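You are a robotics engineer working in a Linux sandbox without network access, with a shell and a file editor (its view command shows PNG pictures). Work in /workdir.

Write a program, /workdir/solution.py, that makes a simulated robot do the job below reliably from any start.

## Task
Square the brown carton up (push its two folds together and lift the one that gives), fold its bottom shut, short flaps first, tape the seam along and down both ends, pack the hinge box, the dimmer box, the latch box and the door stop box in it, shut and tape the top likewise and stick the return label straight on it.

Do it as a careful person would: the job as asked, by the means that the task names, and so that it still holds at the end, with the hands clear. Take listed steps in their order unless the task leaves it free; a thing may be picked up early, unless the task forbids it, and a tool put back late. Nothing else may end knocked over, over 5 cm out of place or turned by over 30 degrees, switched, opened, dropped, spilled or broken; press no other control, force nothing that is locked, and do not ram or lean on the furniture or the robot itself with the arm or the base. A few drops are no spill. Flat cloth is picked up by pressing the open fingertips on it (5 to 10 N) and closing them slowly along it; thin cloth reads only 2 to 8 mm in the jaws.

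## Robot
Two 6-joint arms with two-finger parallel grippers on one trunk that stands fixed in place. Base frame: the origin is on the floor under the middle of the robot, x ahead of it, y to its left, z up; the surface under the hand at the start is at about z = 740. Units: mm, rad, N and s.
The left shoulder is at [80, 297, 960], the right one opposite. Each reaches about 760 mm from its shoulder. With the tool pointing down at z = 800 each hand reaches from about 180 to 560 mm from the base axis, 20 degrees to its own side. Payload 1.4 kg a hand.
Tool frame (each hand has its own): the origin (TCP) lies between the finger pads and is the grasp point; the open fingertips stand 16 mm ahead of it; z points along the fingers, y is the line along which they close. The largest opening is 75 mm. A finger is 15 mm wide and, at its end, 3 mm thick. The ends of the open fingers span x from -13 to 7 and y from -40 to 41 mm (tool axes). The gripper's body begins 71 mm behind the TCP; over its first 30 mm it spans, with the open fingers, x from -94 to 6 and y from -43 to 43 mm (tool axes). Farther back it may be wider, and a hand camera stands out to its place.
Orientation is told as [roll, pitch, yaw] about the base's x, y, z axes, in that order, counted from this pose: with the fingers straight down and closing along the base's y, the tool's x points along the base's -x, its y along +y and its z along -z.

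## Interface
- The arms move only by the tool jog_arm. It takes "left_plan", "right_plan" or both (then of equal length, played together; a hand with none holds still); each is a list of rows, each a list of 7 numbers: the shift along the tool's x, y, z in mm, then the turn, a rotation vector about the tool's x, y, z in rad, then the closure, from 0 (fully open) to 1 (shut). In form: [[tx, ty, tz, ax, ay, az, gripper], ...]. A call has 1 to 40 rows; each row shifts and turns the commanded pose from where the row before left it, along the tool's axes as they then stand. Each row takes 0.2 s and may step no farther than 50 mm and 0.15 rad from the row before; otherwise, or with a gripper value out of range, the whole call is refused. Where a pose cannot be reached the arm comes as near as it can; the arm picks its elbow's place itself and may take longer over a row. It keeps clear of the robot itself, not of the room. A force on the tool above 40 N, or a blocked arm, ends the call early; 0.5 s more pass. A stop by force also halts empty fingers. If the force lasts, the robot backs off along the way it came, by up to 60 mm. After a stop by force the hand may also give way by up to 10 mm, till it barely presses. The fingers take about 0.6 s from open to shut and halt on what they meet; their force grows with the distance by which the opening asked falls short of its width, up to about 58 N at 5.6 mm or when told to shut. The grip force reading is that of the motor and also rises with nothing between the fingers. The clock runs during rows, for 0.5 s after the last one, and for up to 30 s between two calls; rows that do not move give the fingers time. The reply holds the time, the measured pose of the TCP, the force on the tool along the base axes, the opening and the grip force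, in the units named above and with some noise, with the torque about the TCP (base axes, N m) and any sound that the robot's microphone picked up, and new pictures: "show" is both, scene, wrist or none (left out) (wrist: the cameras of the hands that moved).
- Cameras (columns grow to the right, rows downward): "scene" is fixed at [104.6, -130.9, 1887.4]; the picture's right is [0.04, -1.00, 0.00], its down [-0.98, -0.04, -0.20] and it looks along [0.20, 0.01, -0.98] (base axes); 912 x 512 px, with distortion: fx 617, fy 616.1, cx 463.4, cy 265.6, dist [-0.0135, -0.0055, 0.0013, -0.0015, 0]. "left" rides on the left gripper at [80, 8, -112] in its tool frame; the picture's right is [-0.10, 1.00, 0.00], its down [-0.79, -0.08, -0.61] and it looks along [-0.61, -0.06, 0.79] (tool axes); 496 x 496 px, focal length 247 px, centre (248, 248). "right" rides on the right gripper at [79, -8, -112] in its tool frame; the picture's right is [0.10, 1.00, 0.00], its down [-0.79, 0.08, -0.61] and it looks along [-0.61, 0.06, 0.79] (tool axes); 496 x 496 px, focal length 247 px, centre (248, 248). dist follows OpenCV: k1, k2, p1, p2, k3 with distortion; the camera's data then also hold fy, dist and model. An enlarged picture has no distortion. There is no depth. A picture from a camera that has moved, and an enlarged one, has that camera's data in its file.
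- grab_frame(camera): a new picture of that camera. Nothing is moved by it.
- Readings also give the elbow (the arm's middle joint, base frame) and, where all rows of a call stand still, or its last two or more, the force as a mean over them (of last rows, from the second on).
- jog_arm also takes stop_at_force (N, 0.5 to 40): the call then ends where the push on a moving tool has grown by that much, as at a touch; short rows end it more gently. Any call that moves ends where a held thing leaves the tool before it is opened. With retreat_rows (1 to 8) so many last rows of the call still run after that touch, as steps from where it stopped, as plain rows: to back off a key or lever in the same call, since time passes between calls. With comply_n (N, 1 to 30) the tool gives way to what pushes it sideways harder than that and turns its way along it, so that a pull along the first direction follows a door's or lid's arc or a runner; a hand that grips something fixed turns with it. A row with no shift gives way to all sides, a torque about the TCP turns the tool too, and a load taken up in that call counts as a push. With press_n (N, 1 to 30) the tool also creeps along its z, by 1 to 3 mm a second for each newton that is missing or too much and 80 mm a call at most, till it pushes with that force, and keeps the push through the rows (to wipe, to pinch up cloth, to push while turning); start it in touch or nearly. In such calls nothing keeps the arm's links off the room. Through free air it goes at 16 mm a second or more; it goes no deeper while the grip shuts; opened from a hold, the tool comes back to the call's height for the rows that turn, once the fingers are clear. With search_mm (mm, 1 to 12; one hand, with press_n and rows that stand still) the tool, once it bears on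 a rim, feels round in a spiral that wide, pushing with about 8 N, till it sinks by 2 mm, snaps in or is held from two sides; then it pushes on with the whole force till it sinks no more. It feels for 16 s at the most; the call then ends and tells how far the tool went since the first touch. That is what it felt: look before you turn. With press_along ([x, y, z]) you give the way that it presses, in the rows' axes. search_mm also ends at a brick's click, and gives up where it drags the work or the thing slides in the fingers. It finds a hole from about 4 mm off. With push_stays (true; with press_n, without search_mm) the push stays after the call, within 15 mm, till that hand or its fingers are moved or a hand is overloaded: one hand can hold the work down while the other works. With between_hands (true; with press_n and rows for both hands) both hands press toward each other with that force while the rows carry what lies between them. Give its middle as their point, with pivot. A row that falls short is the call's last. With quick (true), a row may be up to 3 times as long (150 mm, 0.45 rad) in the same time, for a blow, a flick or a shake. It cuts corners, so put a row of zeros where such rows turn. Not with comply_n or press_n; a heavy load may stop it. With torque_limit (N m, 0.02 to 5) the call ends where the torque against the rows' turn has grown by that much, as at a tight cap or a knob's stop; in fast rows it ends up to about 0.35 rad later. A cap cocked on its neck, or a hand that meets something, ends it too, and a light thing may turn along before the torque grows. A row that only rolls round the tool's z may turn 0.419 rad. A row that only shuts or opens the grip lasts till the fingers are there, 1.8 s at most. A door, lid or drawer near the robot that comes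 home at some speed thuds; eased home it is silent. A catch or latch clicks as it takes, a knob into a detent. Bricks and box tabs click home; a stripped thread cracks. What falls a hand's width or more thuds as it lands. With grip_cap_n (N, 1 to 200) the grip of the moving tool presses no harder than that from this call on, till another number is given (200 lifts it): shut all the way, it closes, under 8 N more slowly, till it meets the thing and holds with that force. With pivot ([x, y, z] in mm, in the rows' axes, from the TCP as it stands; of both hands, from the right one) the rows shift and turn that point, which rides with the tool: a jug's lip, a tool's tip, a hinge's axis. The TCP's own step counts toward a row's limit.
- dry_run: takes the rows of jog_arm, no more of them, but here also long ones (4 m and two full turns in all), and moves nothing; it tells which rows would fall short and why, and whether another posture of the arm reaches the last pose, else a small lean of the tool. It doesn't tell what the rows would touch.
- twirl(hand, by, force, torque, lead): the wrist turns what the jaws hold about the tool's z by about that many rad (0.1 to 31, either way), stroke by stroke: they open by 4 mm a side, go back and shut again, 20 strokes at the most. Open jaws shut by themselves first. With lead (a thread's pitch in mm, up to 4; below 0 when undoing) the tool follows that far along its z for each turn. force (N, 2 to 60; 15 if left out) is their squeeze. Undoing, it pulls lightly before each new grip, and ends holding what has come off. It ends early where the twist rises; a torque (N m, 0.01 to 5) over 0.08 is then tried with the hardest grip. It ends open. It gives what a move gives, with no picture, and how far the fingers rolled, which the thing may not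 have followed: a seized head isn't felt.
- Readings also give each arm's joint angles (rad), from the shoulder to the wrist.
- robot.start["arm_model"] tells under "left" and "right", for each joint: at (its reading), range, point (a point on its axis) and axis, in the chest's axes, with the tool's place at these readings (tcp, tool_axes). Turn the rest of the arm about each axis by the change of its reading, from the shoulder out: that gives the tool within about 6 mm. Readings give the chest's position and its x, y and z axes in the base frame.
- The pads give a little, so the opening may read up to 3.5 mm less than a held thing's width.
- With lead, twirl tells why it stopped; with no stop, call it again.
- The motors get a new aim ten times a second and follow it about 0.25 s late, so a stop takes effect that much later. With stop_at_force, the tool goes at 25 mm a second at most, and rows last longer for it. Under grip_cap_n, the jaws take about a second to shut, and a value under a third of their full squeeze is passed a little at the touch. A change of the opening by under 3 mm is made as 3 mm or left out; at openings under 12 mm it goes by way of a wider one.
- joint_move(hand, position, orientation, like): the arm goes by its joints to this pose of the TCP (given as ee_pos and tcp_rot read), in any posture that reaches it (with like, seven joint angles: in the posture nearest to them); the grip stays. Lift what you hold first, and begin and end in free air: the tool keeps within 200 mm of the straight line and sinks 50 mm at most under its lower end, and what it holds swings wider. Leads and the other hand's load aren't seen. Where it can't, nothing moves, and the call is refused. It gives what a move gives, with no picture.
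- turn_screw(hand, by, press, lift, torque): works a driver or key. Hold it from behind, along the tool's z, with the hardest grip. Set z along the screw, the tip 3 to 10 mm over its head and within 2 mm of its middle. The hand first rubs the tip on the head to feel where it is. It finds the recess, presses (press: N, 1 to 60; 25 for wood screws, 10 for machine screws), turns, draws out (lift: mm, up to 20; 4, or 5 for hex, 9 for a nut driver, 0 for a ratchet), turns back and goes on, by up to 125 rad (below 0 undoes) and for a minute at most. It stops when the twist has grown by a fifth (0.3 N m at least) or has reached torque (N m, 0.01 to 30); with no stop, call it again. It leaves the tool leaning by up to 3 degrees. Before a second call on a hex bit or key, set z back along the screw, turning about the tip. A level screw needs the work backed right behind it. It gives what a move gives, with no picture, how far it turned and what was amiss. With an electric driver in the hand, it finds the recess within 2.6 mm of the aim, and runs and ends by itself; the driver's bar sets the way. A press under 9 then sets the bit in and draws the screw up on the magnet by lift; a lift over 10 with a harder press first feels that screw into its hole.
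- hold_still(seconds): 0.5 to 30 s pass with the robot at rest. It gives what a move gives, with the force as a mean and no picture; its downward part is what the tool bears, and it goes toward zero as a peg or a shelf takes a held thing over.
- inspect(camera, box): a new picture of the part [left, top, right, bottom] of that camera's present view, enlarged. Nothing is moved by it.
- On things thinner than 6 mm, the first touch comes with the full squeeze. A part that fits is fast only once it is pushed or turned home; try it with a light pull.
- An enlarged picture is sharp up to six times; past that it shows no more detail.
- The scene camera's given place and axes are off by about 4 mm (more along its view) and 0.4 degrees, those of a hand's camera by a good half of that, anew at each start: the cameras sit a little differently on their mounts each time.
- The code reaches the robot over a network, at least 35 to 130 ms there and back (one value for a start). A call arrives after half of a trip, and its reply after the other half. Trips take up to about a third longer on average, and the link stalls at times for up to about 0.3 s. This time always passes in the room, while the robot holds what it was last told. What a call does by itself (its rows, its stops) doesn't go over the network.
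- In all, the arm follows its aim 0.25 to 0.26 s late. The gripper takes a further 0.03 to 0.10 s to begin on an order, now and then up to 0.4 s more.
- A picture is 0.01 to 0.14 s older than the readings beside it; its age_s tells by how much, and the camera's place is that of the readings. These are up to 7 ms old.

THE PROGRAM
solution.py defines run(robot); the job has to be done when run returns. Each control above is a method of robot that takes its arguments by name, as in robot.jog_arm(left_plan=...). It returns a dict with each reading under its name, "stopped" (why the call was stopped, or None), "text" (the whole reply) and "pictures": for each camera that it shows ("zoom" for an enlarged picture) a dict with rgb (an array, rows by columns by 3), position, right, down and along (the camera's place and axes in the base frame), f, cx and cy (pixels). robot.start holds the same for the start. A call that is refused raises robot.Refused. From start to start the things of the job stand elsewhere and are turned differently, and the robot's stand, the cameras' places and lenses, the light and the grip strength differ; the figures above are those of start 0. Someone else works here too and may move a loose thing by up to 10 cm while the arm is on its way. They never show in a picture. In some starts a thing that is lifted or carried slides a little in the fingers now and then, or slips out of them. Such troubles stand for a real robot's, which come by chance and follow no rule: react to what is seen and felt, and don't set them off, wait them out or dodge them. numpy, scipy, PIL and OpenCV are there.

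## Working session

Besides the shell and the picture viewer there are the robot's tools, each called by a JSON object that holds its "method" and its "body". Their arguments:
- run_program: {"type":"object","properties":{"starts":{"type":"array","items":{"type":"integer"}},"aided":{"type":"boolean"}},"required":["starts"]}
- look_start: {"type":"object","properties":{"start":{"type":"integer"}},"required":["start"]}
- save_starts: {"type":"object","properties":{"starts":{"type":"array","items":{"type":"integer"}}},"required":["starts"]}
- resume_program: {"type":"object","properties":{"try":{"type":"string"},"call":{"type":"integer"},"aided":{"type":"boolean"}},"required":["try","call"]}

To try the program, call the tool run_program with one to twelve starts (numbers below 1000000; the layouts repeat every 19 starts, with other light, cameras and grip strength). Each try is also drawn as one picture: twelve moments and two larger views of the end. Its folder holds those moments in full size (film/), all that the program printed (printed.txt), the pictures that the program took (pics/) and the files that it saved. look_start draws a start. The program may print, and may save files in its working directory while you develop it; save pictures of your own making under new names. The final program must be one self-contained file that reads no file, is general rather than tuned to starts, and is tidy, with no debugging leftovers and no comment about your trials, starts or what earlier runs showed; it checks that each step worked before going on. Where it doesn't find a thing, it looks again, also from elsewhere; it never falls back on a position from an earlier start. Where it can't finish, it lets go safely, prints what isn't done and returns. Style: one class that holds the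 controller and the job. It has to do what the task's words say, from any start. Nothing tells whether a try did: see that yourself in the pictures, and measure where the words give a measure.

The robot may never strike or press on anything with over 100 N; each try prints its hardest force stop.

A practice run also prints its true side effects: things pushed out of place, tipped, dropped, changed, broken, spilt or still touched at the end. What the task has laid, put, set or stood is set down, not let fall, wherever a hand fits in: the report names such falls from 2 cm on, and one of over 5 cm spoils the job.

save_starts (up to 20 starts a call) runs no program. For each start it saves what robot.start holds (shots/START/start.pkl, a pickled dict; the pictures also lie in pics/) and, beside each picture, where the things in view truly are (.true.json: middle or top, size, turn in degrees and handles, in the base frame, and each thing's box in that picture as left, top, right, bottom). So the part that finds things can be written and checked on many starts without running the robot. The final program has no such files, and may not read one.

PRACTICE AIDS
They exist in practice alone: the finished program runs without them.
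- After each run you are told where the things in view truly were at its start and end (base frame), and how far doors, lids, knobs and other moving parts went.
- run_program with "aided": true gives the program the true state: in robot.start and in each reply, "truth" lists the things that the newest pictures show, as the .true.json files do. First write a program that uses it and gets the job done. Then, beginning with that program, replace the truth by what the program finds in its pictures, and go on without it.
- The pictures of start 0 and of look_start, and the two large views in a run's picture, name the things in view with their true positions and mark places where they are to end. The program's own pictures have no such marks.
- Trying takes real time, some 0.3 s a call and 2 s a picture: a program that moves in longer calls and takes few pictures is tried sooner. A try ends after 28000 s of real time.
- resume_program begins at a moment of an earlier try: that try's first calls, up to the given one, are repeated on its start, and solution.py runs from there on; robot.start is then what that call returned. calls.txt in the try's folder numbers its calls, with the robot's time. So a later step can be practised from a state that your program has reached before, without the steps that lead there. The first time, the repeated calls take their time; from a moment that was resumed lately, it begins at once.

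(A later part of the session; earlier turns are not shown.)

```bash
cd /workdir && cat src/00_geometry.py src/05_space.py src/10_motion.py
```

```text
import re
from itertools import product

import cv2
import numpy as np
from scipy import sparse
from scipy.optimize import least_squares
from scipy.spatial.distance import cdist
from scipy.spatial.transform import Rotation

HANDS = ("left", "right")
SIDE = {"left": 1, "right": -1}
OTHER = {"left": "right", "right": "left"}
DOWN = np.diag([-1.0, 1.0, -1.0])
UP = np.array([0.0, 0.0, 1.0])
LIMITS = np.array([[-2.58309, 3.01942], [-1.53589, 2.05949], [0.03491, 3.05433],
                   [-1.53589, 1.53589], [0.03491, 3.10669], [-2.05949, 2.05949]])
STIFFNESS = np.array([80.0, 80.0, 80.0, 10.5, 10.5, 10.0])  # N m / rad
TABLE = 740.0
FORK = 40.0  # the right hand's opening astride the carton's fold
SHOULDER = np.array([60.0, 300.0, TABLE])  # where the left arm's first axis meets the table's plane


def vec(*v):
    return np.array(v[0] if len(v) == 1 else v, float)


def unit(v):
    v = np.asarray(v, float)
    return v / np.linalg.norm(v, axis=-1, keepdims=True)


def norm(v):
    return np.linalg.norm(v, axis=-1)


def rot(v):
    """Rotation matrix of a rotation vector."""
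    return cv2.Rodrigues(np.asarray(v, float))[0]


def log(R):
    return Rotation.from_matrix(R).as_rotvec()


def rx(deg):
    return rot([np.radians(deg), 0, 0])


def ry(deg):
    return rot([0, np.radians(deg), 0])


def rz(deg):
    return rot([0, 0, np.radians(deg)])


def sin(deg):
    return np.sin(np.radians(deg))


def cos(deg):
    return np.cos(np.radians(deg))


def heading(v):
    return np.degrees(np.arctan2(v[1], v[0]))


def wrap(deg, period=360.0):
    return (deg + period / 2) % period - period / 2


def ramp(value, low, high):
    return np.clip((value - low) / (high - low), 0, 1)


def axes(z, x=None, y=None):
    """Tool axes with z as given and x (or y) as near as can be to the one given."""
    z = unit(z)
    if x is None:
        x = np.cross(y, z)
    x = unit(vec(x) - z * np.dot(x, z))
    return np.column_stack([x, np.cross(z, x), z])


def pointing(bearing, dip, roll=0.0):
    """Tool axes with the fingers toward a bearing, dipped below the level and rolled (0: camera underneath)."""
    return rz(bearing) @ ry(dip - 90) @ DOWN @ rz(roll)


class Pose:
    """A rigid placement: origin p and axes R. As a hand's goal it may hold a push (force, and torque about p)."""

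    def __init__(self, p=(0, 0, 0), R=np.eye(3), push=np.zeros(6)):
        self.p, self.R, self.push = vec(p), vec(R), push

    def __call__(self, *points):
        return vec(*points) @ self.R.T + self.p

    def __matmul__(self, other):
        return Pose(self(other.p), self.R @ other.R)

    def __add__(self, shift):
        return Pose(self.p + vec(shift), self.R, self.push)

    def __sub__(self, shift):
        return self + -vec(shift)

    def inv(self):
        return Pose(-self.R.T @ self.p, self.R.T)

    def ahead(self, mm):
        return Pose(self(0, 0, mm), self.R)

    def pushing(self, force, point=None):
        lever = np.zeros(3) if point is None else (vec(point) - self.p) / 1000
        return Pose(self.p, self.R, np.r_[force, np.cross(lever, force)])

    def toward(self, other, t):
        return Pose(self.p + t * (other.p - self.p), self.R @ rot(t * log(self.R.T @ other.R)),
                    self.push + t * (other.push - self.push))

    def yaw(self):
        return heading(self.R[:, 0])

    def off(self, other, length):
        """How far a thing of some half length lies from another placement."""
        return max(norm(self(x, 0, 0) - other(x, 0, 0)) for x in (-length, length))


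def tip_at(point, R):
    """The tool's pose with its fingertips at a point."""
    return Pose(point, R).ahead(-16)


def forward(hand, q):
    """The tool's pose at these joint angles."""
    s = SIDE[hand]
    fore = q[1] + q[2] - np.pi / 2
    pitch = fore + q[3]
    r = 20 + 264 * np.sin(q[1]) + 245 * np.cos(fore) + 60 * np.sin(fore) + 74 * np.cos(pitch)
    z = 264 * np.cos(q[1]) - 245 * np.sin(fore) + 60 * np.cos(fore) - 74 * np.sin(pitch)
    base = rot([0, 0, -s * q[0]])
    R = base @ rot([0, pitch - np.pi / 2, 0]) @ rot([s * (q[4] - np.pi / 2), 0, 0]) @ DOWN @ rot([0, 0, -s * q[5]])
    return Pose(vec(60, 300 * s, 960) + base @ vec(r, 0, z) + R @ vec(44, 0, 166.25), R)


def inverse(hand, pose):
    """Joint angles for a tool pose, and the least room to a limit in degrees (below 0: out of reach)."""
    s = SIDE[hand]
    d = pose(-44, 0, -166.25) - vec(60, 300 * s, 960)
    azimuth = np.arctan2(d[1], d[0])
    local = rot([0, 0, -azimuth]) @ pose.R
    pitch = np.arctan2(-local[2, 2], local[0, 2])
    pitch += 2 * np.pi * (pitch < -2.0)
    lean = np.arcsin(np.clip(local[1, 2], -1, 1))
    u, v = np.hypot(d[0], d[1]) - 20 - 74 * np.cos(pitch), d[2] + 74 * np.sin(pitch)
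    upper, fore, span = 264.0, np.hypot(245, 60), np.hypot(u, v)
    bend = np.arccos(np.clip((span ** 2 - upper ** 2 - fore ** 2) / (2 * upper * fore), -1, 1))
    shoulder = np.arctan2(u, v) - np.arctan2(fore * np.sin(bend), upper + fore * np.cos(bend))
    elbow = bend + np.arctan2(60, 245)
    rest = (rot([0, pitch - np.pi / 2, 0]) @ rot([lean, 0, 0]) @ DOWN).T @ local
    q = vec(-s * azimuth, shoulder, elbow, pitch - shoulder - elbow + np.pi / 2, np.pi / 2 + s * lean,
            -s * np.arctan2(rest[1, 0], rest[0, 0]))
    room = np.degrees(np.minimum(q - LIMITS[:, 0], LIMITS[:, 1] - q)).min()
    return q, min(room, upper + fore - span)


def jacobian(hand, q):
    """Tool speed (m) and spin for each joint's speed."""
    a = forward(hand, q)
    columns = []
    for step in np.eye(6) * 1e-5:
        b = forward(hand, q + step)
        spin = b.R @ a.R.T
        columns.append(np.r_[(b.p - a.p) / 1000, spin[2, 1], spin[0, 2], spin[1, 0]] / 1e-5)
    return np.column_stack(columns)


class Failed(Exception):
    """A step of the job could not be done."""



class Block:
    """A box-shaped body: the pose of its middle, its size and, if it is to be known by that, its colour."""

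    def __init__(self, pose, size, colour=""):
        self.pose, self.size, self.colour = pose, vec(size), colour

    def corners(self):
        return self.pose(vec(list(product((-0.5, 0.5), repeat=3))) * self.size)

    def balls(self, radius=8.0, step=22.0):
        """Balls that fill it."""
        radius = min(radius, self.size.min() / 2)
        grid = product(*[np.linspace(radius - s / 2, s / 2 - radius, int(np.ceil((s - 2 * radius) / step)) + 1) for s in self.size])
        return placed(self.pose, vec([(*point, radius) for point in grid]))


def chain(a, b, count):
    """Balls (x, y, z, radius) in a row."""
    return np.linspace(a, b, count)


FINGER = np.vstack([chain((4, 1.5, 13, 3), (3, 3, -6, 4), 4), chain((-5, 1.5, 13, 3), (-17, 3, -6, 4), 4),
                    chain((1, 5, -16, 6), (-3, 11, -50, 11), 4), chain((-28, 5, -16, 6), (-84, 11, -52, 11), 6),
                    chain((-18, 8, -32, 9), (-44, 11, -50, 11), 2)])
PALM = np.vstack([chain((-80, y, -76, 19), (0, y, -76, 19), 4) for y in (-28, 0, 28)]
                 + [chain((-44, 0, -108, 31), (-44, 0, -166, 34), 3), chain((0, 0, -122, 9), (66, 0, -122, 9), 5),
                    [(89, 0, -122, 23)]])


def placed(pose, balls):
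    return np.c_[pose(balls[:, :3]), balls[:, 3]]


def arm_balls(hand, q, opening, held=None):
    """Balls that cover the fingers, the hand, the arm and what it holds."""
    tool = forward(hand, q)
    finger = FINGER + (0, opening / 2, 0, 0)
    out, up = vec(np.cos(q[0]), -SIDE[hand] * np.sin(q[0]), 0), vec(0, 0, 1)
    fore = q[1] + q[2] - np.pi / 2
    along, over = [(out * np.cos(a) - up * np.sin(a)) for a in (fore + q[3], fore + q[3] - np.pi / 2)]
    shoulder = vec(60, 300 * SIDE[hand], 960) + 20 * out
    elbow = shoulder + 264 * (out * np.sin(q[1]) + up * np.cos(q[1]))
    wrist = tool(-44, 0, -166.25)
    joint = wrist - 74 * along
    return np.vstack([placed(tool, np.vstack([finger, finger * (1, -1, 1, 1), PALM] + ([] if held is None else [held]))),
                      [np.r_[wrist + 50 * over, 42], np.r_[wrist - 40 * along + 35 * over, 32]],
                      chain(np.r_[joint, 42], np.r_[joint - 245 * (out * np.cos(fore) - up * np.sin(fore)), 44], 6),
                      chain(np.r_[elbow, 52], np.r_[0.5 * (elbow + shoulder), 46], 3)])


def distance(balls, blocks):
    """The least gap between balls and blocks."""
    if not blocks:
        return 999.0
    local = (balls[None, :, :3] - vec([b.pose.p for b in blocks])[:, None]) @ vec([b.pose.R for b in blocks])
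    beyond = np.abs(local) - vec([b.size for b in blocks])[:, None] / 2
    return (norm(np.maximum(beyond, 0)) + np.minimum(beyond.max(2), 0) - balls[:, 3]).min()


def ball_distance(a, b):
    return (cdist(a[:, :3], b[:, :3]) - a[:, 3:] - b[:, 3]).min()


def spot_at(x, y, yaw):
    """A place on the table."""
    return Pose((x, y, TABLE), rz(yaw))


def table_grid(xs, ys):
    return np.stack(np.meshgrid(xs, ys, TABLE), -1)[:, :, 0]


class Carton:
    """The carton on a spot of the table, standing with its middle at some height or (without one) lying with its upper
    end toward the robot. It is square at 90 degrees. Its own axes: x across, y along the seam, z toward the upper end.
    Walls and flaps are counted +y, -y (short), +x, -x (long); a flap's angle tells how far it is folded in."""

    WIDTH, LENGTH, BOARD, FLAP, SHORT, LONG = 170.0, 240.0, 3.5, 85.0, 47.0, 50.5
    HALF = vec(WIDTH / 2 + BOARD, LENGTH / 2 + BOARD, LONG + BOARD / 2)
    ON_FLAPS, ON_BOTTOM = LONG + FLAP, HALF[2]

    def __init__(self, spot, height=None, square=90.0, upper=(0, 0, 0, 0), lower=(0, 0, 0, 0)):
        self.spot, self.height, self.square, self.upper, self.lower = spot, height, square, vec(upper), vec(lower)
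        if height is None:
            self.pose = spot @ Pose(vec(0, -self.WIDTH * cos(square), 2 * self.BOARD + self.WIDTH * sin(square)) / 2, ry(-90))
        else:
            self.pose = spot + height * UP

    def moved(self, spot, square=None):
        return Carton(spot, self.height, square or self.square, self.upper, self.lower)

    def sprung(self):
        """The carton when its upper flaps are let go without tape."""
        return Carton(self.spot, self.height, self.square, np.clip(self.upper - (0, 0, 40, 40), 0, 80), self.lower)

    def wall(self, k):
        """The pose of a wall's middle (x outward), its width and half its height."""
        side, board = 1 - 2 * (k % 2), Pose((self.BOARD / 2, 0, 0))
        if k < 2:
            return self.pose @ Pose((0, side * self.LENGTH / 2, 0), rz(self.square - 90 + side * 90)) @ board, self.WIDTH, self.SHORT
        middle = side * self.WIDTH / 2 * vec(sin(self.square), -cos(self.square), 0)
        return self.pose @ Pose(middle, rz(90 - side * 90)) @ board, self.LENGTH, self.LONG

    def flap(self, k, end=1, angle=None):
        """The pose of a flap's hinge: x out of its outer face, z from the hinge to its edge."""
        wall, _, half = self.wall(k)
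        angle = (self.upper if end > 0 else self.lower)[k] if angle is None else angle
        return wall @ Pose((0, 0, end * half), rx(90 - 90 * end) @ ry(-angle))

    def blocks(self):
        """The four walls, the upper flaps and the lower flaps."""
        walls = [self.wall(k) for k in range(4)]
        return ([Block(pose, (self.BOARD, width, 2 * half), "card") for pose, width, half in walls]
                + [Block(self.flap(k, end).ahead(self.FLAP / 2), (self.BOARD, 160 if k < 2 else 240, self.FLAP), "card")
                   for end in (1, -1) for k in range(4)])


class Gun:
    """The tape gun. Its frame lies in the roller: x away from the handle, y to the roll's side, z up when it lies."""

    ROLLER = 12.0
    LYING = Pose((105, -60, 29))  # from the spot under its roll
    FOREHAND = LYING @ Pose((-205, 34, -3), ry(-25) @ DOWN)
    BACKHAND = LYING @ Pose((-184, 34, -3), ry(-15) @ rz(180) @ DOWN)
    BALLS = np.vstack([chain((-280, 34, 0, 16), (-176, 34, 0, 16), 6), chain((0, 0, -16, 13), (0, 0, 16, 13), 3), [(-35, 20, 0, 27)],
                       [(-107 + 27 * cos(a), 60 + 27 * sin(a), 0, 29) for a in range(0, 360, 60)]])

    @staticmethod
    def blocks(place):
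        return [Block(place @ Pose(middle), size) for middle, size in
                (((-230, 34, 0), (128, 24, 30)), ((-107, 60, 0), (104, 104, 58)), ((-22, 10, 0), (68, 44, 54)))]

    @staticmethod
    def parts(place):
        """The handle, the tape on its way to the roller, the roll and its hub, as they look."""
        return [Block(place @ Pose((-229, 34, 0)), (128, 24, 30), "red"), Block(place @ Pose((-34, 39, 0), rz(-62)), (102, 1, 48), "tape")] + [
            Block(place @ Pose((-105, 60, 0), rz(turn)), (across, across * 0.158, height), colour)
            for across, height, colour in ((106, 48, "tape"), (71, 49, "red")) for turn in range(0, 180, 18)]

    @staticmethod
    def upright(tilt):
        """Its axes when it is drawn along +y with the handle leaning ahead."""
        return rx(-tilt) @ vec((0, 0, -1), (0, -1, 0), (-1, 0, 0))


class Shape:
    """How a thing looks, what room it takes and how it is carried, all from its spot on the table. Its patch (colour, height
    and size) gives it away, and it is gripped across its first part."""

    def __init__(self, looks, patch, yaws, room=None, balls=None, weight=1.5, middle=(0, 0, 15), squeeze=22):
        self.looks, self.patch, self.yaws, self.room = looks, patch, yaws, room or looks
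        self.balls = looks[0].balls(14) if balls is None else balls
        self.width, self.weight, self.middle, self.squeeze = looks[0].size[1], weight, middle, squeeze

    def parts(self, spot):
        return [Block(spot @ b.pose, b.size, b.colour) for b in self.looks]

    def blocks(self, spot):
        return [Block(spot @ b.pose, b.size) for b in self.room]


def box_shapes(size, colour):
    """A box lying flat, on its side and on its end."""
    return [Shape([Block(Pose((0, 0, size[c] / 2)), (size[a], size[b], size[c]), colour)], (colour, size[c] / 2, 70), range(0, 180, 36))
            for a, b, c in ((0, 1, 2), (0, 2, 1), (1, 2, 0))]


def leaflet(thickness):
    return [Block(Pose((-67, 0, 0), ry(26.8)) @ Pose((thickness / 2, 0, 148.5)), (thickness, 420, 297), "white")]


BOXES = {"hinge box": box_shapes((95, 52, 28), "blue"), "dimmer box": box_shapes((100, 54, 38), "green"),
         "latch box": box_shapes((90, 45, 32), "red"), "door stop box": box_shapes((85, 50, 34), "yellow")}
LABEL = Block(Pose((0, 0, 75)), (114, 76, 1), "white")
SHAPES = {"leaflet": [Shape(leaflet(1), ("white", 133, 200), (0, -30, 30), leaflet(40))],
          "gun": [Shape(Gun.parts(Gun.LYING), ("tape", 30, 110), range(0, 360, 45), Gun.blocks(Gun.LYING),
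                        placed(Gun.LYING, Gun.BALLS), 3.4, (-20, -15, 29), 200)],
          "label": [Shape([LABEL, Block(Pose((26, 0, 37)), (118, 120, 74))], ("white", 75, 90), (0, -30, 30))], **BOXES,
          "carton": [Shape(Carton(Pose(), None, 2).blocks(), ("card", 5, 220), (0, -30, 30))]}


class Job:
    """The controller of the two arms and the packing job."""

    def __init__(self, robot):
        self.robot = robot
        self.last = robot.start
        self.offset = {h: np.zeros(6) for h in HANDS}
        self.lens_error = {c: Pose() for c in HANDS + ("scene",)}
        self.scene = View("scene", robot.start["pictures"]["scene"])
        self.lens = {h: View(h, robot.start["pictures"][h]) for h in HANDS}
        self.mount = {h: self.read(h).inv() @ self.lens[h].told for h in HANDS}
        self.sent = {h: self.read(h) for h in HANDS}
        self.goal = dict(self.sent)
        self.load = {h: None for h in HANDS}
        self.grip = {h: 0.0 for h in HANDS}
        self.held = {h: None for h in HANDS}
        self.carried = {h: None for h in HANDS}
        self.hold = {}
        self.extra = {h: np.zeros(3) for h in HANDS}
        self.point = {h: vec(0, 0, 16) for h in HANDS}
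        self.things, self.spots, self.shape, self.grey, self.homes = {}, {}, {}, {}, {}
        self.carton, self.guesses, self.seen_at = None, [], None

    def call(self, control, **arguments):
        try:
            return getattr(self.robot, control)(**arguments)
        except self.robot.Refused as refusal:
            raise Failed("the robot refused a call (%s)" % refusal)

    # ---- poses: "read" is what the motors tell, all others are corrected by the joint offsets

    def read(self, hand):
        return Pose(self.last[hand + "_ee_pos"], Rotation.from_euler("xyz", self.last[hand + "_tcp_rot"]).as_matrix() @ DOWN)

    def corrected(self, hand, pose):
        return forward(hand, inverse(hand, pose)[0] + self.offset[hand])

    def at(self, hand):
        return self.corrected(hand, self.read(hand))

    def aim(self, hand):
        return self.goal[hand]

    def give(self, hand, pose):
        """How far the soft joints yield to the pose's push and to the weight in the hand."""
        push = pose.push
        if self.load[hand] is not None:
            weight, middle = self.load[hand]
            push = push + pose.pushing((0, 0, weight), pose(middle)).push
        return jacobian(hand, inverse(hand, pose)[0]).T @ push / STIFFNESS if push.any() else np.zeros(6)

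    def spring(self, hand, point):
        """The arm's stiffness (N/mm, a matrix) at a point that rides with the tool."""
        pose = self.aim(hand)
        J = vec([pose.pushing(f, point).push for f in np.eye(3)]) @ jacobian(hand, inverse(hand, pose)[0])
        return np.linalg.inv(1000 * (J / STIFFNESS) @ J.T + 0.3 * np.eye(3))

    def room(self, hand, pose):
        """Least distance to a joint limit (degrees) or to the end of the reach (mm)."""
        q, room = inverse(hand, pose)
        q = q - self.offset[hand]
        return min(room + 3 * (room > 3), np.degrees(np.minimum(q - LIMITS[:, 0], LIMITS[:, 1] - q)).min())

    def force(self, hand):
        return vec(self.last[hand + "_force"])

    def width(self, hand):
        return float(self.last[hand + "_grip_width"])

    # ---- motion

    def row(self, hand, pose, closure):
        """The row that leads from the pose last sent to this one."""
        self.goal[hand], self.grip[hand] = pose, closure
        q = inverse(hand, pose)[0] - self.offset[hand] + self.give(hand, pose)
        step = self.sent[hand].inv() @ forward(hand, np.clip(q, LIMITS[:, 0] + 0.005, LIMITS[:, 1] - 0.005))
        shift, turn = step.p, log(step.R)
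        scale = 1 / max(1.0, norm(shift) / 49.5, norm(turn) / 0.149)
        self.sent[hand] = self.sent[hand] @ Pose(shift * scale, rot(turn * scale))
        return [round(float(v), 6) for v in np.r_[shift * scale, turn * scale, closure]]

    def play(self, plans, **options):
        """Play lists of (pose, closure), one a row. Returns False if the motion was stopped or fell short."""
        count, first = max(len(plan) for plan in plans.values()), 0
        while first < count:
            rows, passed = {hand: [] for hand in plans}, {hand: [] for hand in plans}
            for (hand, plan), i in product(plans.items(), range(first, min(count, first + 40))):
                rows[hand].append(self.row(hand, *plan[min(i, len(plan) - 1)]))
                passed[hand].append((self.sent[hand], self.goal[hand]))
            self.last = self.call("jog_arm", **{hand + "_plan": rows[hand] for hand in plans}, **options)
            short = dict(re.findall(r"(left|right) hand out of reach[^:]*: row (\d+)", self.last["text"]))
            if not self.last["stopped"] and not short:
                first += 40
                continue
            stopped = self.last["stopped"] or ""
            pressing = {h: self.goal[h] for h in HANDS if h not in plans and self.goal[h].push.any()}
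            for hand in HANDS:
                if stopped or hand in short:
                    self.sent[hand], self.goal[hand] = self.read(hand), self.at(hand)
                elif hand in plans:
                    self.sent[hand], self.goal[hand] = passed[hand][int(short[OTHER[hand]]) - 1]
            if stopped and pressing:
                self.move(**pressing)
            slip = re.search(r"row (\d+).*held thing left", stopped)
            if not slip or any(self.held[hand] is not None for hand in plans):
                return False
            first += max(1, int(slip[1]))  # card that yields between the fingers is no lost load
        return True

    def move(self, left=None, right=None, speed=150.0, spin=35.0, grip=None, rest=0, joints=False, **options):
        """Move through poses on straight lines (or by the joints), at mm/s and degrees/s."""
        ways = {h: w if isinstance(w, list) else [w] for h, w in (("left", left), ("right", right)) if w is not None}
        now = {h: self.aim(h) for h in ways}
        closure = {h: self.grip[h] if grip is None else grip.get(h, self.grip[h]) if isinstance(grip, dict) else grip for h in ways}
        plans = {h: [] for h in ways}
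        for i in range(max(len(w) for w in ways.values())):
            goal = {h: w[min(i, len(w) - 1)] for h, w in ways.items()}
            seconds = 0.0
            for h in ways:
                probe = [self.between(h, now[h], goal[h], t, joints) for t in np.linspace(0, 1, 7 if joints else 2)]
                seconds = max(seconds, norm(goal[h].push[:3] - now[h].push[:3]) / 10)
                for a, b in zip(probe, probe[1:]):
                    part = max(norm(b.p - a.p) / speed, np.degrees(norm(log(a.R.T @ b.R))) / spin)
                    seconds = max(seconds, part * (len(probe) - 1))
            count = max(1, int(np.ceil(seconds / 0.2 - 0.05)))
            for h in ways:
                plans[h] += [(self.between(h, now[h], goal[h], k / count, joints), closure[h]) for k in range(1, count + 1)]
            now = goal
        return self.play({h: plan + plan[-1:] * rest for h, plan in plans.items()}, **options)

    @staticmethod
    def between(hand, a, b, t, joints):
        if not joints:
            return a.toward(b, t)
        pose = forward(hand, (1 - t) * inverse(hand, a)[0] + t * inverse(hand, b)[0])
        return Pose(pose.p, pose.R, a.push + t * (b.push - a.push))

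    def go(self, hand, way, **options):
        return self.move(**{hand: way}, **options)

    def jaws(self, hand, opening, rest=3, **options):
        """Set the opening in mm."""
        return self.go(hand, self.aim(hand), grip=float(np.clip(1 - opening / 75, 0, 1)), rest=rest, **options)

    def settle(self, within=0.8, tries=3, **goals):
        """Move to poses in free air, and take out what the joints' friction leaves over."""
        sent = dict(goals)
        self.move(**sent, speed=60, rest=1)
        for _ in range(tries):
            misses = {h: goals[h].p - self.at(h).p for h in goals}
            if max(norm(m) for m in misses.values()) < within:
                break
            sent = {h: sent[h] + 0.8 * np.clip(misses[h], -8, 8) for h in goals}
            self.move(**sent, speed=60, rest=1)
        return {h: sent[h].p - goals[h].p for h in goals}

    def firm(self, cap=7.0, free=None, **options):
        """One short move in contact. What it falls short by adds to the push of the next, which makes the arms stiff.
        Along a hand's free direction the push stays as given."""
        goals = {h: options.pop(h) for h in HANDS if h in options}
        pushed = {h: Pose(g.p, g.R, g.push + g.pushing(self.extra[h], g(self.point[h])).push) for h, g in goals.items()}
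        done = self.move(**pushed, **{"speed": 60, **options})
        for hand, goal in goals.items():
            point = goal(self.point[hand])
            keep = np.eye(3) - (np.outer(free[hand], free[hand]) if free and hand in free else 0)
            more = keep @ self.spring(hand, point) @ keep @ (point - self.at(hand)(self.point[hand]))
            extra = self.extra[hand] + 0.6 * more
            self.extra[hand] = extra * min(1.0, cap / (norm(extra) + 1e-6))
        return done

    def resting(self, hand):
        """The hand's goal, shifted sideways to where its fingertips have come to rest."""
        aim = self.aim(hand).ahead(0)
        return aim + (self.at(hand)(0, 0, 16) - aim(0, 0, 16)) * (1, 1, 0)

    def ease(self, *hands):
        for hand in hands or HANDS:
            self.extra[hand] = np.zeros(3)

    @staticmethod
    def need(condition, trouble):
        if not condition:
            raise Failed(trouble)

    def on_track(self, *hands, within=18.0):
        for hand in hands:
            point = self.point[hand]
            self.need(norm(self.at(hand)(point) - self.aim(hand)(point)) < within, "the %s hand was held back" % hand)
```

```bash
cd /workdir && cat src/12_planning.py src/22_seeing.py
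```

```text
    # ---- keeping clear of things

    def blocks(self, *without):
        found = {"table": [Block(Pose((0, 0, TABLE - 50)), (4000, 4000, 100))],
                 "trunk": [Block(Pose((-20, 0, 885)), (360, 820, 30)), Block(Pose((-50, 0, 1400)), (70, 70, 1000))],
                 "carton": self.carton.blocks() if self.carton else [], **self.things}
        return [block for name, blocks in found.items() if name not in without for block in blocks]

    def balls(self, hand, pose=None, opening=None):
        q = pose if isinstance(pose, np.ndarray) else inverse(hand, pose or self.aim(hand))[0]
        if opening is None:
            opening = max(self.width(hand), 75 * (1 - self.grip[hand]))
        return arm_balls(hand, q, opening, self.held[hand])

    def rate(self, hand, way, blocks, opening=None, other=None, touching=0, enough=15.0, beat=-999.0):
        """The least of joint room (degrees) and clearance (mm) along a way. Blocks may be given pose by pose."""
        worst = enough
        for pose in way:
            worst = min(worst, self.room(hand, pose))
            if worst <= beat:
                return worst
        for i, pose in enumerate(way):
            balls = self.balls(hand, pose, opening)
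            if touching:
                balls = balls[norm(balls[:, :3] - pose(0, 0, 16)) > touching]
            worst = min(worst, distance(balls, blocks[i] if isinstance(blocks[0], list) else blocks),
                        999 if other is None else ball_distance(balls, other) - 18)
            if worst <= beat:
                break
        return worst

    def choose(self, hand, make, options, blocks, opening=None, other=None, touching=0, enough=15.0, least=0.0, what="the work"):
        """The first of the options whose way is rated high enough, or else the best."""
        option, rating = self.best(options, lambda o, beat: self.rate(hand, make(*o), blocks, opening, other, touching, enough, beat), enough)
        self.need(rating >= least, "the %s hand has no room for %s" % (hand, what))
        return option

    def raised(self, hand, up):
        """The hand's pose with the fingertips higher up, pitched outward as far as the reach asks."""
        pose = self.aim(hand)
        across = unit(np.cross(pose.p - (60, 300 * SIDE[hand], 0), UP))
        poses = (tip_at(pose(0, 0, 16) + up * UP, rot(across * np.radians(pitch)) @ pose.R) for pitch in range(0, 46, 3))
        return self.best(poses, lambda p, _: self.room(hand, p), 5)[0]

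    def route(self, hand, goal, blocks, opening=None):
        """Joint angles to pass through on a free way to the goal (two random trees, then short cuts)."""
        other = self.balls(OTHER[hand])
        ends = [inverse(hand, pose)[0] for pose in (self.aim(hand), goal)]
        low, high = LIMITS[:, 0] + self.offset[hand] + 0.04, LIMITS[:, 1] + self.offset[hand] - 0.04

        def gap(balls):
            return min(distance(balls, blocks), ball_distance(balls, other) - 18)

        end_balls = [self.balls(hand, q, opening) for q in ends]
        end_gaps = [gap(balls) - 2 for balls in end_balls]

        def free(a, b):
            t = 0.0
            while t < 1:
                balls = self.balls(hand, a + t * (b - a), opening)
                needed = min([20.0] + [g + 0.1 * norm(balls - e).max() for g, e in zip(end_gaps, end_balls)])
                spare = gap(balls) - needed
                if spare < 0:
                    return False
                t += (0.8 * spare + 6) / (100 * norm(self.balls(hand, a + (t + 0.01) * (b - a), opening) - balls).max() + 1e-6)
            return True

        if free(*ends):
            return ends[1:]
        random = np.random.default_rng(0)
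        trees = [[[q]] for q in ends]
        for attempt in range(1500):
            own, far = trees[attempt % 2], trees[1 - attempt % 2]
            wish = ends[0] + random.uniform(0, 1, 6) * (ends[1] - ends[0]) + random.normal(0, 0.3 + attempt / 2000, 6)
            branch = min(own, key=lambda b: norm(b[-1] - wish))
            step = np.clip(wish, low, high) - branch[-1]
            q = branch[-1] + step * min(1.0, random.uniform(0.1, 0.9) / norm(step))
            if not free(q, branch[-1]):
                continue
            own.append(branch + [q])
            meeting = min(far, key=lambda b: norm(b[-1] - q))
            if free(q, meeting[-1]):
                path = (own[-1] + meeting[::-1])[::1 - 2 * (attempt % 2)]
                for _ in range(40):
                    i, j = sorted(random.choice(len(path) - 1, 2, replace=False))
                    a, b = [path[k] + random.uniform() * (path[k + 1] - path[k]) for k in (i, j)]
                    if free(a, b):
                        path = path[:i + 1] + [a, b] + path[j + 1:]
                corners = [0]
                while corners[-1] < len(path) - 1:
                    i = corners[-1]
                    corners.append(next(j for j in range(len(path) - 1, i, -1) if j == i + 1 or free(path[i], path[j])))
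                return [path[i] for i in corners[1:]]
        raise Failed("no free way for the %s arm" % hand)

    def travel(self, hand, goal, opening=None, blocks=None, speed=220.0):
        """Bring a hand to a pose through free air, around what stands in the way."""
        if goal.off(self.aim(hand), 100) < 0.5 and (opening is None or abs(1 - opening / 75 - self.grip[hand]) < 0.01):
            return
        widest = None if opening is None else max(opening, self.width(hand))
        way = [forward(hand, q) for q in self.route(hand, goal, self.blocks() if blocks is None else blocks, widest)]
        if not self.go(hand, [pose for pose in way for _ in range(2)], joints=True, speed=speed, spin=40,
                       grip=None if opening is None else 1 - opening / 75):
            raise Failed("the %s arm was stopped on its way" % hand)

    def travel_both(self, **goals):
        """Bring hands to their (pose, opening), in an order in which neither is in the other's way."""
        gaps = {h: ball_distance(self.balls(h, *goals[h]), self.balls(OTHER[h])) for h in goals}
        first = max(goals, key=gaps.get)
        if gaps[first] < 35:
            self.watch(OTHER[first], self.carton.pose.p)
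        for hand in sorted(goals, key=gaps.get, reverse=True):
            self.travel(hand, *goals[hand])

    def approach_carton(self, **goals):
        """Bring hands to their (pose, opening) at the carton, and see that it is still where it was. Gives it as seen from there."""
        self.travel_both(**goals)
        was = self.carton
        self.need(self.find_carton() < 14, "the carton was moved")
        seen = self.carton
        self.put_carton(was)
        self.travel_both(**goals)
        return seen

    def watch(self, hand, point, turn=0, facing=None):
        """Take a hand out of the way, with its camera turned to a point: from the side that a wall is facing, or else so
        that the scene camera sees the point too."""
        side, eye = SIDE[hand], self.scene.pose.p
        sight = [Block(Pose(point + t * (eye - point), axes(eye - point, x=(1, 0, 0))), (330 * (1 - t), 330 * (1 - t), 150)) for t in (0.1, 0.25, 0.4, 0.55)]
        blocks, other = self.blocks(), self.balls(OTHER[hand])

        def pose(height, azimuth, radius, roll):
            wrist = vec(60, 300 * side, height) + rz(side * (azimuth + turn)) @ vec(radius, 0, 0)
            aim = unit(point - wrist)
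            return Pose(wrist, pointing(heading(aim), -np.degrees(np.arcsin(aim[2])), side * roll)) @ Pose((44, 0, 166))

        def rating(goal, beat):
            if self.rate(hand, [goal], blocks, 75, other, enough=40, beat=5) <= 5 or distance(self.balls(hand, goal, 75), blocks) < 30:
                return -900.0
            return distance(self.balls(hand, goal, 75), sight) if facing is None else unit((goal @ self.mount[hand]).p - point) @ facing - 0.45

        places = ((1170, 1110), (5, 25, -15, 50), (250, 320, 200)) if facing is None else ((1100, 1030), (0, 12), (300, 450, 520, 550))
        goal, _ = self.best((pose(*o) for o in product(*places, (0, 45, -45))), rating, 0)
        if norm(goal.p - self.aim(hand).p) > 25:
            self.travel(hand, goal, 75)


    # ---- seeing

    def views_of(self, point, radius, cameras=("scene", "left", "right")):
        """Enlarged pictures round a point, from those cameras that have it in view."""
        views = []
        for camera in cameras:
            whole = self.scene if camera == "scene" else self.lens[camera]
            if camera != "scene":
                whole.pose = self.at(camera) @ self.mount[camera]
            middle = whole.project(point)
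            if whole.inside(middle, -40):
                half = radius * whole.f[0] / max(radius, (point - whole.pose.p) @ whole.pose.R[:, 2])
                box = np.r_[np.maximum(middle - half, 0), np.minimum(middle + half, whole.size)]
                views.append(self.look(camera, box if (box[2:] - box[:2]).max() < 0.85 * whole.size[0] else None))
        return views

    def screened(self, views, *without):
        """The views, knowing what the arms and the known things hide in them."""
        for view in views:
            if view.balls is None:
                arms = {h: arm_balls(h, inverse(h, read)[0] + self.offset[h], width) for h, (read, width) in view.hands.items()}
                view.balls = np.vstack([*arms.values(), *[chain(arms[h][-1], (70, 300 * SIDE[h], 940, 55), 4) for h in HANDS]])
            view.grey = self.grey.get(view.name)
        return [view.screen(self.blocks("table", *without)) for view in views]

    def learn_grey(self, views):
        """The colour of the table in each camera."""
        table = table_grid(np.arange(260, 620, 12), np.arange(-460, 500, 12))
        for name in ("scene",) + HANDS:
            found = np.vstack([v.sample(v.sees(table)[0], v.rgb)[v.sees(table)[1]] for v in self.screened(views) if v.name == name])
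            self.grey[name] = np.median(found[np.ptp(found, axis=1) < 0.3 * found.max(1)], 0)

    @staticmethod
    def hints(views, colour, height, across, near, within):
        """Places where the cameras agree on a patch of a colour, at some height and of some size."""
        steps = np.arange(-within, within + 1, 8)
        grid = table_grid(near[0] + steps[abs(steps) < 560], near[1] + steps) + height * UP
        like, count = 0.0, 0.7
        for view in views:
            pixels, seen = view.sees(grid)
            like, count = like + seen * view.sample(pixels, view.likeness(colour)), count + seen
        heat = cv2.GaussianBlur(like / count, (0, 0), across / 28) - 0.7 * cv2.GaussianBlur(like / count, (0, 0), across / 10)
        peaks = heat == cv2.dilate(heat, np.ones((across // 8 | 1,) * 2))
        return grid[peaks][np.argsort(-heat[peaks])[:3], :2]

    def search(self, name, views, near=(400, 0), within=760):
        """Fit a thing to the views, near where it was (within 0) or farther round. It is noted if they bear it out."""
        views, found = self.screened(views, name), []

        def spot(x):
            return spot_at(*x) + 2 * Carton.BOARD * self.in_carton(x) * UP

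        for shape in SHAPES[name] if within else [self.shape[name]]:
            if within:
                seeds = [(*place, yaw) for place in self.hints(views, *shape.patch, near, within) for yaw in shape.yaws]
            else:
                seeds = [(*near[:2], self.spots[name].yaw())]
            found.append((*fit(views, lambda x: shape.parts(spot(x)), seeds, (40, 40, 30), max(30, shape.patch[2] / 3)), shape))
            if found[-1][1] > 0.5:
                break
        x, score, shape = max(found, key=lambda f: f[1])
        self.note("search", name, within, x, score * 100)
        if name in BOXES and name in self.spots:
            x[2] = self.spots[name].yaw() + wrap(x[2] - self.spots[name].yaw(), 180)
        if score > (0.28 if within else 0.36):
            self.put(name, spot(x), shape)
            return True
        return False

    def put(self, name, spot, shape=None):
        self.spots[name], self.shape[name] = spot, shape or self.shape[name]
        if name == "carton":
            self.carton = Carton(spot, None, 2)
        else:
            self.things[name] = self.shape[name].blocks(spot)

    def look_round(self, point, radius):
        """Pictures of a place from several sides, taken with the hands that are free."""
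        views, free = [], [h for h in HANDS if self.held[h] is None and not self.aim(h).push.any()]
        for turn in (25, 0):
            for hand in free:
                self.watch(hand, point, turn)
            views += self.views_of(point, radius)
        return views

    def find(self, name):
        """Look for a thing where it was last seen, then round about, then from elsewhere. Tells how far it has moved."""
        was, radius = self.spots[name], 80 + self.shape[name].patch[2]
        self.need(self.search(name, self.views_of(was.p, radius), was.p, 0) or self.search(name, self.views_of(was.p, radius + 120), was.p, 160)
                  or self.search(name, self.look_round(was.p, 600)), "the %s is not to be seen" % name)
        return self.spots[name].off(was, radius / 3)

    def find_all(self, views):
        self.learn_grey(views)
        for name in SHAPES:
            for y in (0, -300, 300, None):
                if self.search(name, views):
                    break
                self.need(y is not None, "the %s is not to be seen" % name)
                views += self.look_round(vec(450, y, TABLE), 600)
        self.homes = dict(self.spots)
        self.find_table(views)

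    def find_table(self, views):
        """The table's outline, as far as things stand on it or it is seen bare to their left."""
        corners = np.vstack([b.corners() for b in self.blocks("table", "trunk")])
        grid = table_grid(np.arange(corners[:, 0].min() + 40, 660, 10), np.arange(300, corners[:, 1].max() + 110, 10))
        votes = np.zeros(grid.shape[:2])
        for view in self.screened(views):
            pixels, seen = view.sees(grid)
            shade = np.log((view.sample(pixels, cv2.blur(view.rgb, (3, 3))) + 1.0) / view.grey)
            votes += seen * np.where((np.ptp(shade, axis=2) < 0.15) & (abs(shade.mean(2)) < 0.5), 1, -1.5)
        self.table = cv2.convexHull(np.float32(np.vstack([corners, grid[cv2.erode(votes, np.ones((5, 5))) > 0]])[:, :2]))

    def find_carton(self, views=None):
        """Measure where the carton is, how square, and which of the guesses holds. Tells how far it has moved."""
        def measure(guess, ring):
            here = vec(*guess.spot.p[:2], guess.spot.yaw(), guess.square)
            loose = 15 if guess.square > 10 and max(*guess.upper, *guess.lower) < 70 else 0.2
            seeds = [here + (x, y, 0, 0) for x, y in product(60 * np.arange(-ring, ring + 1), repeat=2)]
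            x, score = fit(views, lambda x: guess.moved(spot_at(*x[:3]), x[3]).blocks(), seeds, (40, 40, 20, loose))
            self.note("carton", ring, x, score * 100)
            return guess.moved(spot_at(*x[:3]), max(x[3], 2)), score - 0.04 * (guess is not was)

        was = self.carton
        for ring in (0, 1, 2):
            views = self.screened(self.look_round(was.pose.p, 380) if ring == 2 else views or self.views_of(was.pose.p, 260), "carton")
            carton, score = max((measure(guess, ring) for guess in [was] + self.guesses), key=lambda found: found[1])
            if score > 0.48 - 0.05 * ring:
                self.put_carton(carton)
                self.guesses = []
                return carton.spot.off(was.spot, 100)
        raise Failed("the carton is not to be seen")

    def see_carton(self):
        """The carton as it is seen with both hands out of the way."""
        if self.seen_at != self.last["time"]:
            for hand in HANDS:
                self.watch(hand, self.carton.pose.p)
            self.find_carton()
            self.seen_at = self.last["time"]
        return self.carton

    def find_held(self, hand):
        """Measure how a thing sits in the hand."""
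        name, tool, hold = self.carried[hand], self.at(hand), self.hold[hand]
        views = self.screened(self.views_of((tool @ hold.inv())(0, 0, 25), 50 + self.shape[name].patch[2]))

        def held(x):
            return hold @ Pose(x[:3], rot(np.radians(x[3:])))

        x, score = fit(views, lambda x: self.shape[name].parts(tool @ held(x).inv()), [(0, 0, 0, 0, pitch, 0) for pitch in (0, -8, 8)],
                       (8, 1.5, 6, 1.5, 8, 1.5), 16)
        self.note("held", x, score * 100)
        self.need(score > 0.25 and self.still_holds(hand), "the %s is not seen in the hand" % name)
        self.carry(hand, name, held(x))
```

```bash
cd /workdir && cat src/25_handling.py src/28_layout.py src/40_turning.py src/80_job.py src/90_run.py
```

```text
    # ---- taking things and setting them down

    def carry(self, hand, name, hold):
        """Note what the hand holds, and its pose from the thing's spot."""
        shape = self.shape[name]
        self.hold[hand], self.carried[hand], self.things[name] = hold, name, []
        self.load[hand], self.held[hand] = (shape.weight, hold.inv()(shape.middle)), placed(hold.inv(), shape.balls)

    def unload(self, hand, spot=None):
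        name = self.carried[hand]
        self.put(name, spot or self.spots[name])
        self.carried[hand] = self.load[hand] = self.held[hand] = None

    def still_holds(self, hand):
        return self.carried[hand] and abs(self.width(hand) + 1.5 - self.shape[self.carried[hand]].width) < 5 and self.last[hand + "_grasp_force"] > 4

    def take(self, hand, name, grasp):
        """Grip a thing and lift it. Returns False if it no longer lies where it was seen."""
        shape = self.shape[name]
        above = self.spots[name] @ grasp + 65 * UP, max(55, shape.width + 16)
        self.travel(hand, *above)
        if self.find(name) > 12:
            return False
        self.travel(hand, *above)
        goal = self.spots[name] @ grasp
        goal += self.settle(within=1.5, **{hand: goal + 36 * UP})[hand]
        self.go(hand, goal, speed=50, rest=1)
        self.jaws(hand, 0, rest=6, grip_cap_n=shape.squeeze)
        hold = self.spots[name].inv() @ self.at(hand)
        self.carry(hand, name, hold + (0, grasp.p[1] - hold.p[1], 0))
        self.need(self.still_holds(hand), "the %s was missed" % name)
        self.need(self.go(hand, goal + 60 * UP, speed=60, rest=2) and self.still_holds(hand), "the %s slipped out" % name)
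        return True

    def set_down(self, hand, spot=None):
        """Set the held thing down on a spot or else in the carton, and go back up."""
        def plan():
            places = [spot + up * UP for up in (70, 12, 0)] if spot else self.way_in()
            return places[-1], [place @ self.hold[hand] for place in places]

        name = self.carried[hand]
        self.travel(hand, plan()[1][0], speed=170)
        self.find_held(hand)
        place, poses = plan()
        trim = self.settle(within=2, **{hand: poses[0]})[hand]
        for pose in poses[1:-1]:
            self.need(self.go(hand, pose + trim, speed=80, rest=1), "the %s slipped out" % name)
            self.note("down", self.at(hand).p - pose.p)
            self.on_track(hand, within=16)
            trim += np.clip(0.7 * (pose.p - self.at(hand).p), -4, 4)
        self.go(hand, poses[-1] + trim, speed=40)
        self.load[hand] = None
        self.go(hand, poses[-1] + trim * (1, 1, 0) - 3 * UP, rest=2)
        self.note("put", self.at(hand).p - poses[-1].p)
        self.need(spot or self.at(hand).p[2] < poses[-1].p[2] + 10, "the %s landed on something" % name)
        self.unload(hand, place)
        self.jaws(hand, max(45, self.shape[name].width + 7), grip_cap_n=200)
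        self.go(hand, poses[-2::-1], speed=90)

    def back_off(self, *hands):
        """Stop pushing and draw the hands up. What they still carry is put back, and what they have lost is looked for."""
        lost = [h for h in hands if self.carried[h] and not self.still_holds(h)]
        names = [self.carried[h] for h in lost]
        for hand in lost:
            self.unload(hand)
        self.ease(*hands)
        self.point.update({h: vec(0, 0, 16) for h in hands})
        self.move(**{h: self.at(h) for h in hands}, rest=3,
                  grip={h: min(self.grip[h], 0.6) for h in hands if not self.carried[h] and self.width(h) > 1})
        for hand in hands:
            tip = self.aim(hand)(0, 0, 16)
            rise = max(60, TABLE + 225 - tip[2]) if self.in_carton(tip) else 60
            self.go(hand, [self.raised(hand, rise * t) for t in (1 / 3, 2 / 3, 1)], speed=80)
        for hand in hands:
            if self.carried[hand]:
                self.set_down(hand, self.spots[self.carried[hand]])
        for name in names:
            self.find(name)

    def repeat(self, step, done, what, hands=HANDS, tries=5):
        """Take a step till its result is there. After a mishap the hands back off first."""
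        mishap = False
        for attempt in range(tries + 1):
            self.attempt = attempt
            try:
                if mishap:
                    self.back_off(*hands)
                mishap = False
                if done():
                    return
                if attempt < tries:
                    step()
            except Failed as trouble:
                print("While %s, %s." % (what, trouble))
                mishap = True
        raise Failed("%s did not succeed" % what)

    # ---- where the work is done

    def on_table(self, point):
        return cv2.pointPolygonTest(self.table, (float(point[0]), float(point[1])), True)

    @staticmethod
    def best(options, rating, enough):
        """The first option that is rated high enough, or else the best, with its rating."""
        found, top = None, -999.0
        for option in options:
            this = rating(option, top)
            if this > top:
                found, top = option, this
            if top >= enough:
                break
        return found, top

    @staticmethod
    def spots_round(x, y, yaw, xs, ys, yaws=(0,)):
        return [spot_at(x + dx, y + dy, yaw + turn) for dx, dy, turn in sorted(product(xs, ys, yaws), key=lambda d: norm(vec(d) * (1, 1, 3)))]

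    def standing_room(self, spot, blocks):
        """How well the standing carton keeps clear of blocks, and stays on the table."""
        foot = Block(spot + 20 * UP, np.r_[2 * Carton.HALF[:2], 16])
        return min(distance(foot.balls(), blocks), 45 + min(self.on_table(corner) for corner in foot.corners()))

    def plan_spots(self):
        """Spots for folding the flaps, for taping and for packing, as the arms need them and the room allows, and the zone
        that the carton passes through."""
        fixed = self.blocks("table", "trunk", "carton", "gun", *BOXES)

        def standing(spot, _=None):
            return self.standing_room(spot, fixed)

        def taping(spot, beat):
            rating = self.standing_room(spot, fixed + self.things["gun"])
            for height in (Carton.ON_FLAPS, Carton.ON_BOTTOM):
                if rating > beat:
                    rating = min(rating, self.plan_stroke(spot + height * UP, Gun.BACKHAND, self.blocks("table", "carton", "gun", *BOXES))[-1])
            return rating

        def lying(spot):
            return Block(spot @ Pose((77, 0, 20)), (188, 247, 40))

        def packing(spot, _):
            return min(standing(spot), distance(vec([(*spot(0, 0, 20), 150)]), fixed), distance(lying(spot).balls(), fixed) + 15)

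        self.tape_spot = self.best(self.spots_round(455, -20, 57, range(-45, 61, 15), range(-40, 121, 20), (-6, 0, 6, 12)), taping, 14)[0]
        self.fold_spot = self.best(self.spots_round(425, 5, 22, range(-40, 81, 10), (0, 15)), standing, 22)[0]
        pack = self.best(self.spots_round(405, 85, 18, range(-40, 81, 10), (0, 15)), packing, 22)[0]
        self.pack_spots = pack, pack @ Pose(R=rz(-98))
        begin, end = self.opening_spots()
        self.zone = [lying(pack), Block(begin @ Pose((0, -85, 20)), (250, 400, 40)), Block(end + 20 * UP, (250, 230, 40)),
                     Block(begin @ Pose((-10, 125, 20)), (40, 40, 40)), Block(end @ Pose((-25, 150, 20)), (60, 90, 40))] + [
            Block(spot + 95 * UP, np.r_[2 * Carton.HALF[:2], 190]) for t in np.linspace(0, 1, 5)
            for spot in (self.tape_spot.toward(self.fold_spot, t), pack.toward(self.pack_spots[1], t))]

    # ---- turning the carton

    def stand_up(self, spot, height):
        """Take the lying carton by the near flap of its roof and rock it over its far edge onto its far end."""
        carton = self.carton
        foot = vec(-Carton.HALF[0], 0, -height)
        reach = vec(Carton.WIDTH * (sin(carton.square) - 0.5), 0, Carton.LONG + 68) - foot
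        poise = np.degrees(np.arctan2(reach[2], reach[0]))
        start = Pose(carton.flap(2)(0, 0, 68), carton.spot.R)
        end = spot @ Pose((foot[0], -Carton.WIDTH / 2 * cos(carton.square), 0))

        def pose(turn, roll, dip, steep, tilt):
            rise = ry(tilt - 90) @ reach
            place = start.toward(end @ Pose((max(rise[0], 0), 0, 0)), np.clip((tilt - 15) / (poise - 15), 0, 1))
            R = place.R @ ry(np.clip(tilt + 8, dip, steep)) @ pointing(turn, 0, roll)
            bearing = np.interp(tilt, (poise - 22, poise - 10, poise - 3, poise + 2, 80, 90), (0, -11, -11, 8, 8, 0))
            return Pose(np.r_[place.p[:2], TABLE + rise[2] - bearing if tilt else start.p[2]], R).ahead(-7)

        def way(*option):
            return [pose(*option, 0).ahead(-45)] + [pose(*option, t) for t in (0, 25, 42, poise, 75, 90)]

        hand, loose = "right", max(poise + 6, 58)
        options = [(turn, roll, dip, steep) for dip, steep, turn, roll in product((24, 30, 36), (60, 52), (0, 15, -15, 30), (90, -90))]
        option = self.choose(hand, way, options, self.blocks("carton"), 34, enough=8, what="standing the carton up")
        self.approach_carton(**{hand: (way(*option)[0], 40)})
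        standing = Carton(spot, height, carton.square, carton.upper, carton.lower)
        self.guesses = [standing]
        self.go(hand, pose(*option, 0), speed=60, rest=1)
        self.pinch(hand)
        self.go(hand, [pose(*option, t) for t in np.linspace(5, loose, 12)], speed=80)
        self.note("poised")
        self.go(hand, [pose(*option, t) for t in np.linspace(loose, 80, 4)], speed=70, grip=1 - 15 / 75)
        self.go(hand, [pose(*option, t) for t in (85, 90)], speed=50, grip=1 - 24 / 75, rest=2)
        self.go(hand, [pose(*option, 90), pose(*option[:3], 48, 90).ahead(-20) + 28 * UP], speed=60, grip=0.4)
        self.carton, self.guesses = standing, [carton]

    def topple(self, spot):
        """Lift the carton by its near upper corners between two fingertips, so that it swings over, and lay it on its far wall."""
        point = vec(-62, 0, 27)
        reach = point - (Carton.HALF[0], 0, -Carton.ON_FLAPS)
        arc = [spot @ Pose(ry(tilt) @ reach - (Carton.ON_FLAPS, 0, 0)) for tilt in (50, 58, 66, 74, 81, 87, 90)]
        first = self.carton.pose @ Pose(point)
        high = Pose(np.r_[first.p[:2], arc[0].p[2] + 10], first.R)

        def goal(hand, cant, lean, axle, gap=0.0, force=0.0, weight=0.0):
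            side = SIDE[hand]
            R = axle.R @ rx(-side * cant) @ ry(-lean) @ DOWN
            self.point[hand] = vec(np.clip(lean, -7, 7), side * 37.5, 16)
            touch = axle(0, side * (Carton.HALF[1] + gap), 0)
            return Pose(touch - R @ self.point[hand], R).pushing(axle.R @ vec(0, -side * force, weight / 2), touch)

        def style(hand, leans, *places):
            return vec(self.choose(hand, lambda *o: [goal(hand, *o, *place) for place in places], product((42, 52), leans),
                                   self.blocks("carton"), 75, enough=10, what="the carton's ends"))

        styles = {h: (style(h, (25, 10, 40, -10, 55, 70), (first + 45 * UP, 15), (first,), (high,)),
                      style(h, (25, 10, -10), (arc[0] + 10 * UP,), (arc[-1],))) for h in HANDS}

        def both(t, *place):
            return {h: goal(h, *(1 - t) * styles[h][0] + t * styles[h][1], *place) for h in HANDS}

        self.approach_carton(**{h: (pose, 75) for h, pose in both(0, first + 45 * UP, 15).items()})
        lying = Carton(spot, None, 90, self.carton.lower[[0, 1, 3, 2]], self.carton.upper[[0, 1, 3, 2]])
        self.guesses = [lying, lying.moved(spot.toward(self.carton.spot, 0.7))]
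        self.settle(within=1.5, **both(0, first, 10))
        for force in (0, 4, 9):
            self.firm(**both(0, first, -1, force), free={"left": first.R[:, 1]}, cap=4)
            self.note("clamp", force)
        self.on_track("left", "right")
        for t, axle in ([(0, first.toward(high, t)) for t in (0.2, 0.45, 0.7, 1)]
                        + [(t, high.toward(arc[0] + 10 * UP, t)) for t in np.linspace(0, 1, 7)[1:]] + [(1, axle) for axle in arc]):
            weight = np.interp(axle.p[2], (arc[0].p[2] - 5, high.p[2]), (1.3, 2.5))
            self.firm(**both(t, axle, -1, 9, weight), free={"left": axle.R[:, 1]}, cap=4)
            self.note("topple", axle.p[2])
            self.on_track("left", "right", within=25)
        self.ease()
        self.move(**{h: [both(1, arc[-1], 18)[h], both(1, arc[-1] + 50 * UP, 18)[h]] for h in HANDS}, speed=60)
        self.carton, self.guesses = lying, [self.carton]

    # ---- the job

    def get_ready(self):
        """Find everything, and move boxes out of the carton's way."""
        def in_the_way():
            return [name for name in self.loose() if distance(self.things[name][0].balls(), self.zone) < 12]

        self.find_all(self.survey())
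        self.plan_spots()
        self.repeat(lambda: self.shift_box(in_the_way()[0]), lambda: not in_the_way(), "making room", ["left"], 10)

    def open_carton(self):
        self.repeat(self.square_up, lambda: self.see_carton().square > 72, "squaring the carton up")

    def set_upright(self, spot, height):
        self.repeat(lambda: self.stand_up(spot, height), lambda: self.see_carton().height, "standing the carton up")

    def bottom_up(self):
        self.rest = self.gun_rest()
        self.move_gun(self.rest, Gun.FOREHAND)
        self.set_upright(Pose(self.fold_spot.p, self.carton.spot.R), Carton.ON_FLAPS)

    def close(self):
        self.repeat(self.seal, self.taped, "shutting and taping", tries=4)

    def turn_over(self):
        self.repeat(lambda: self.topple(self.pack_spots[0] @ Pose((35, 0, 0))), lambda: not self.see_carton().height, "laying the carton over")
        self.set_upright(self.pack_spots[0], Carton.ON_BOTTOM)

    def pack(self):
        self.repeat(self.pack_next, lambda: not self.loose(), "packing", ["left"], 20)
        self.repeat(lambda: self.turn_carton(self.pack_spots[0]), lambda: self.carton.spot.off(self.pack_spots[0], 100) < 45,
                    "turning the carton back", ["left"])

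    def label(self):
        """Turn the carton so that the right hand can lay the label along the seam, and stick it on."""
        here, around = self.carton.spot, self.blocks("table", "trunk", "carton", *BOXES)
        spot, _ = self.best(self.spots_round(450, -25, 100, range(-45, 61, 15), range(-20, 81, 20)),
                            lambda spot, _: min(self.standing_room(here.toward(spot, t), around) for t in (0.3, 0.6, 1)), 16)
        self.repeat(lambda: self.swivel(spot), lambda: self.see_carton().spot.yaw() > 90, "turning the carton")
        self.repeat(self.stick_label, self.labelled, "sticking the label on", tries=3)

    def put_gun_back(self):
        self.move_gun(self.homes["gun"], Gun.FOREHAND)
        self.watch("right", self.carton.pose.p)

    def stages(self):
        return [("finding the things", self.get_ready), ("squaring the carton up", self.open_carton), ("standing it bottom up", self.bottom_up),
                ("shutting and taping the bottom", self.close), ("turning it over", self.turn_over), ("packing the boxes", self.pack),
                ("shutting and taping the top", self.close), ("putting the tape gun back", self.put_gun_back),
                ("sticking the label on", self.label)]

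    def run(self):
        """Do the job. If a stage can't be done, let go, put the gun back and tell what is left."""
        stages = self.stages()
        for n, (_, stage) in enumerate(stages):
            try:
                stage()
            except Failed as trouble:
                print("Stopped: %s. Not done: %s." % (trouble, "; ".join(what for what, _ in stages[n:])))
                return self.leave_off()
        print("The carton is packed, taped and labelled.")

    def leave_off(self):
        try:
            self.back_off(*HANDS)
            if self.homes:
                self.put_gun_back()
        except Failed as trouble:
            print("While clearing up, %s." % trouble)


def run(robot):
    Job(robot).run()
```

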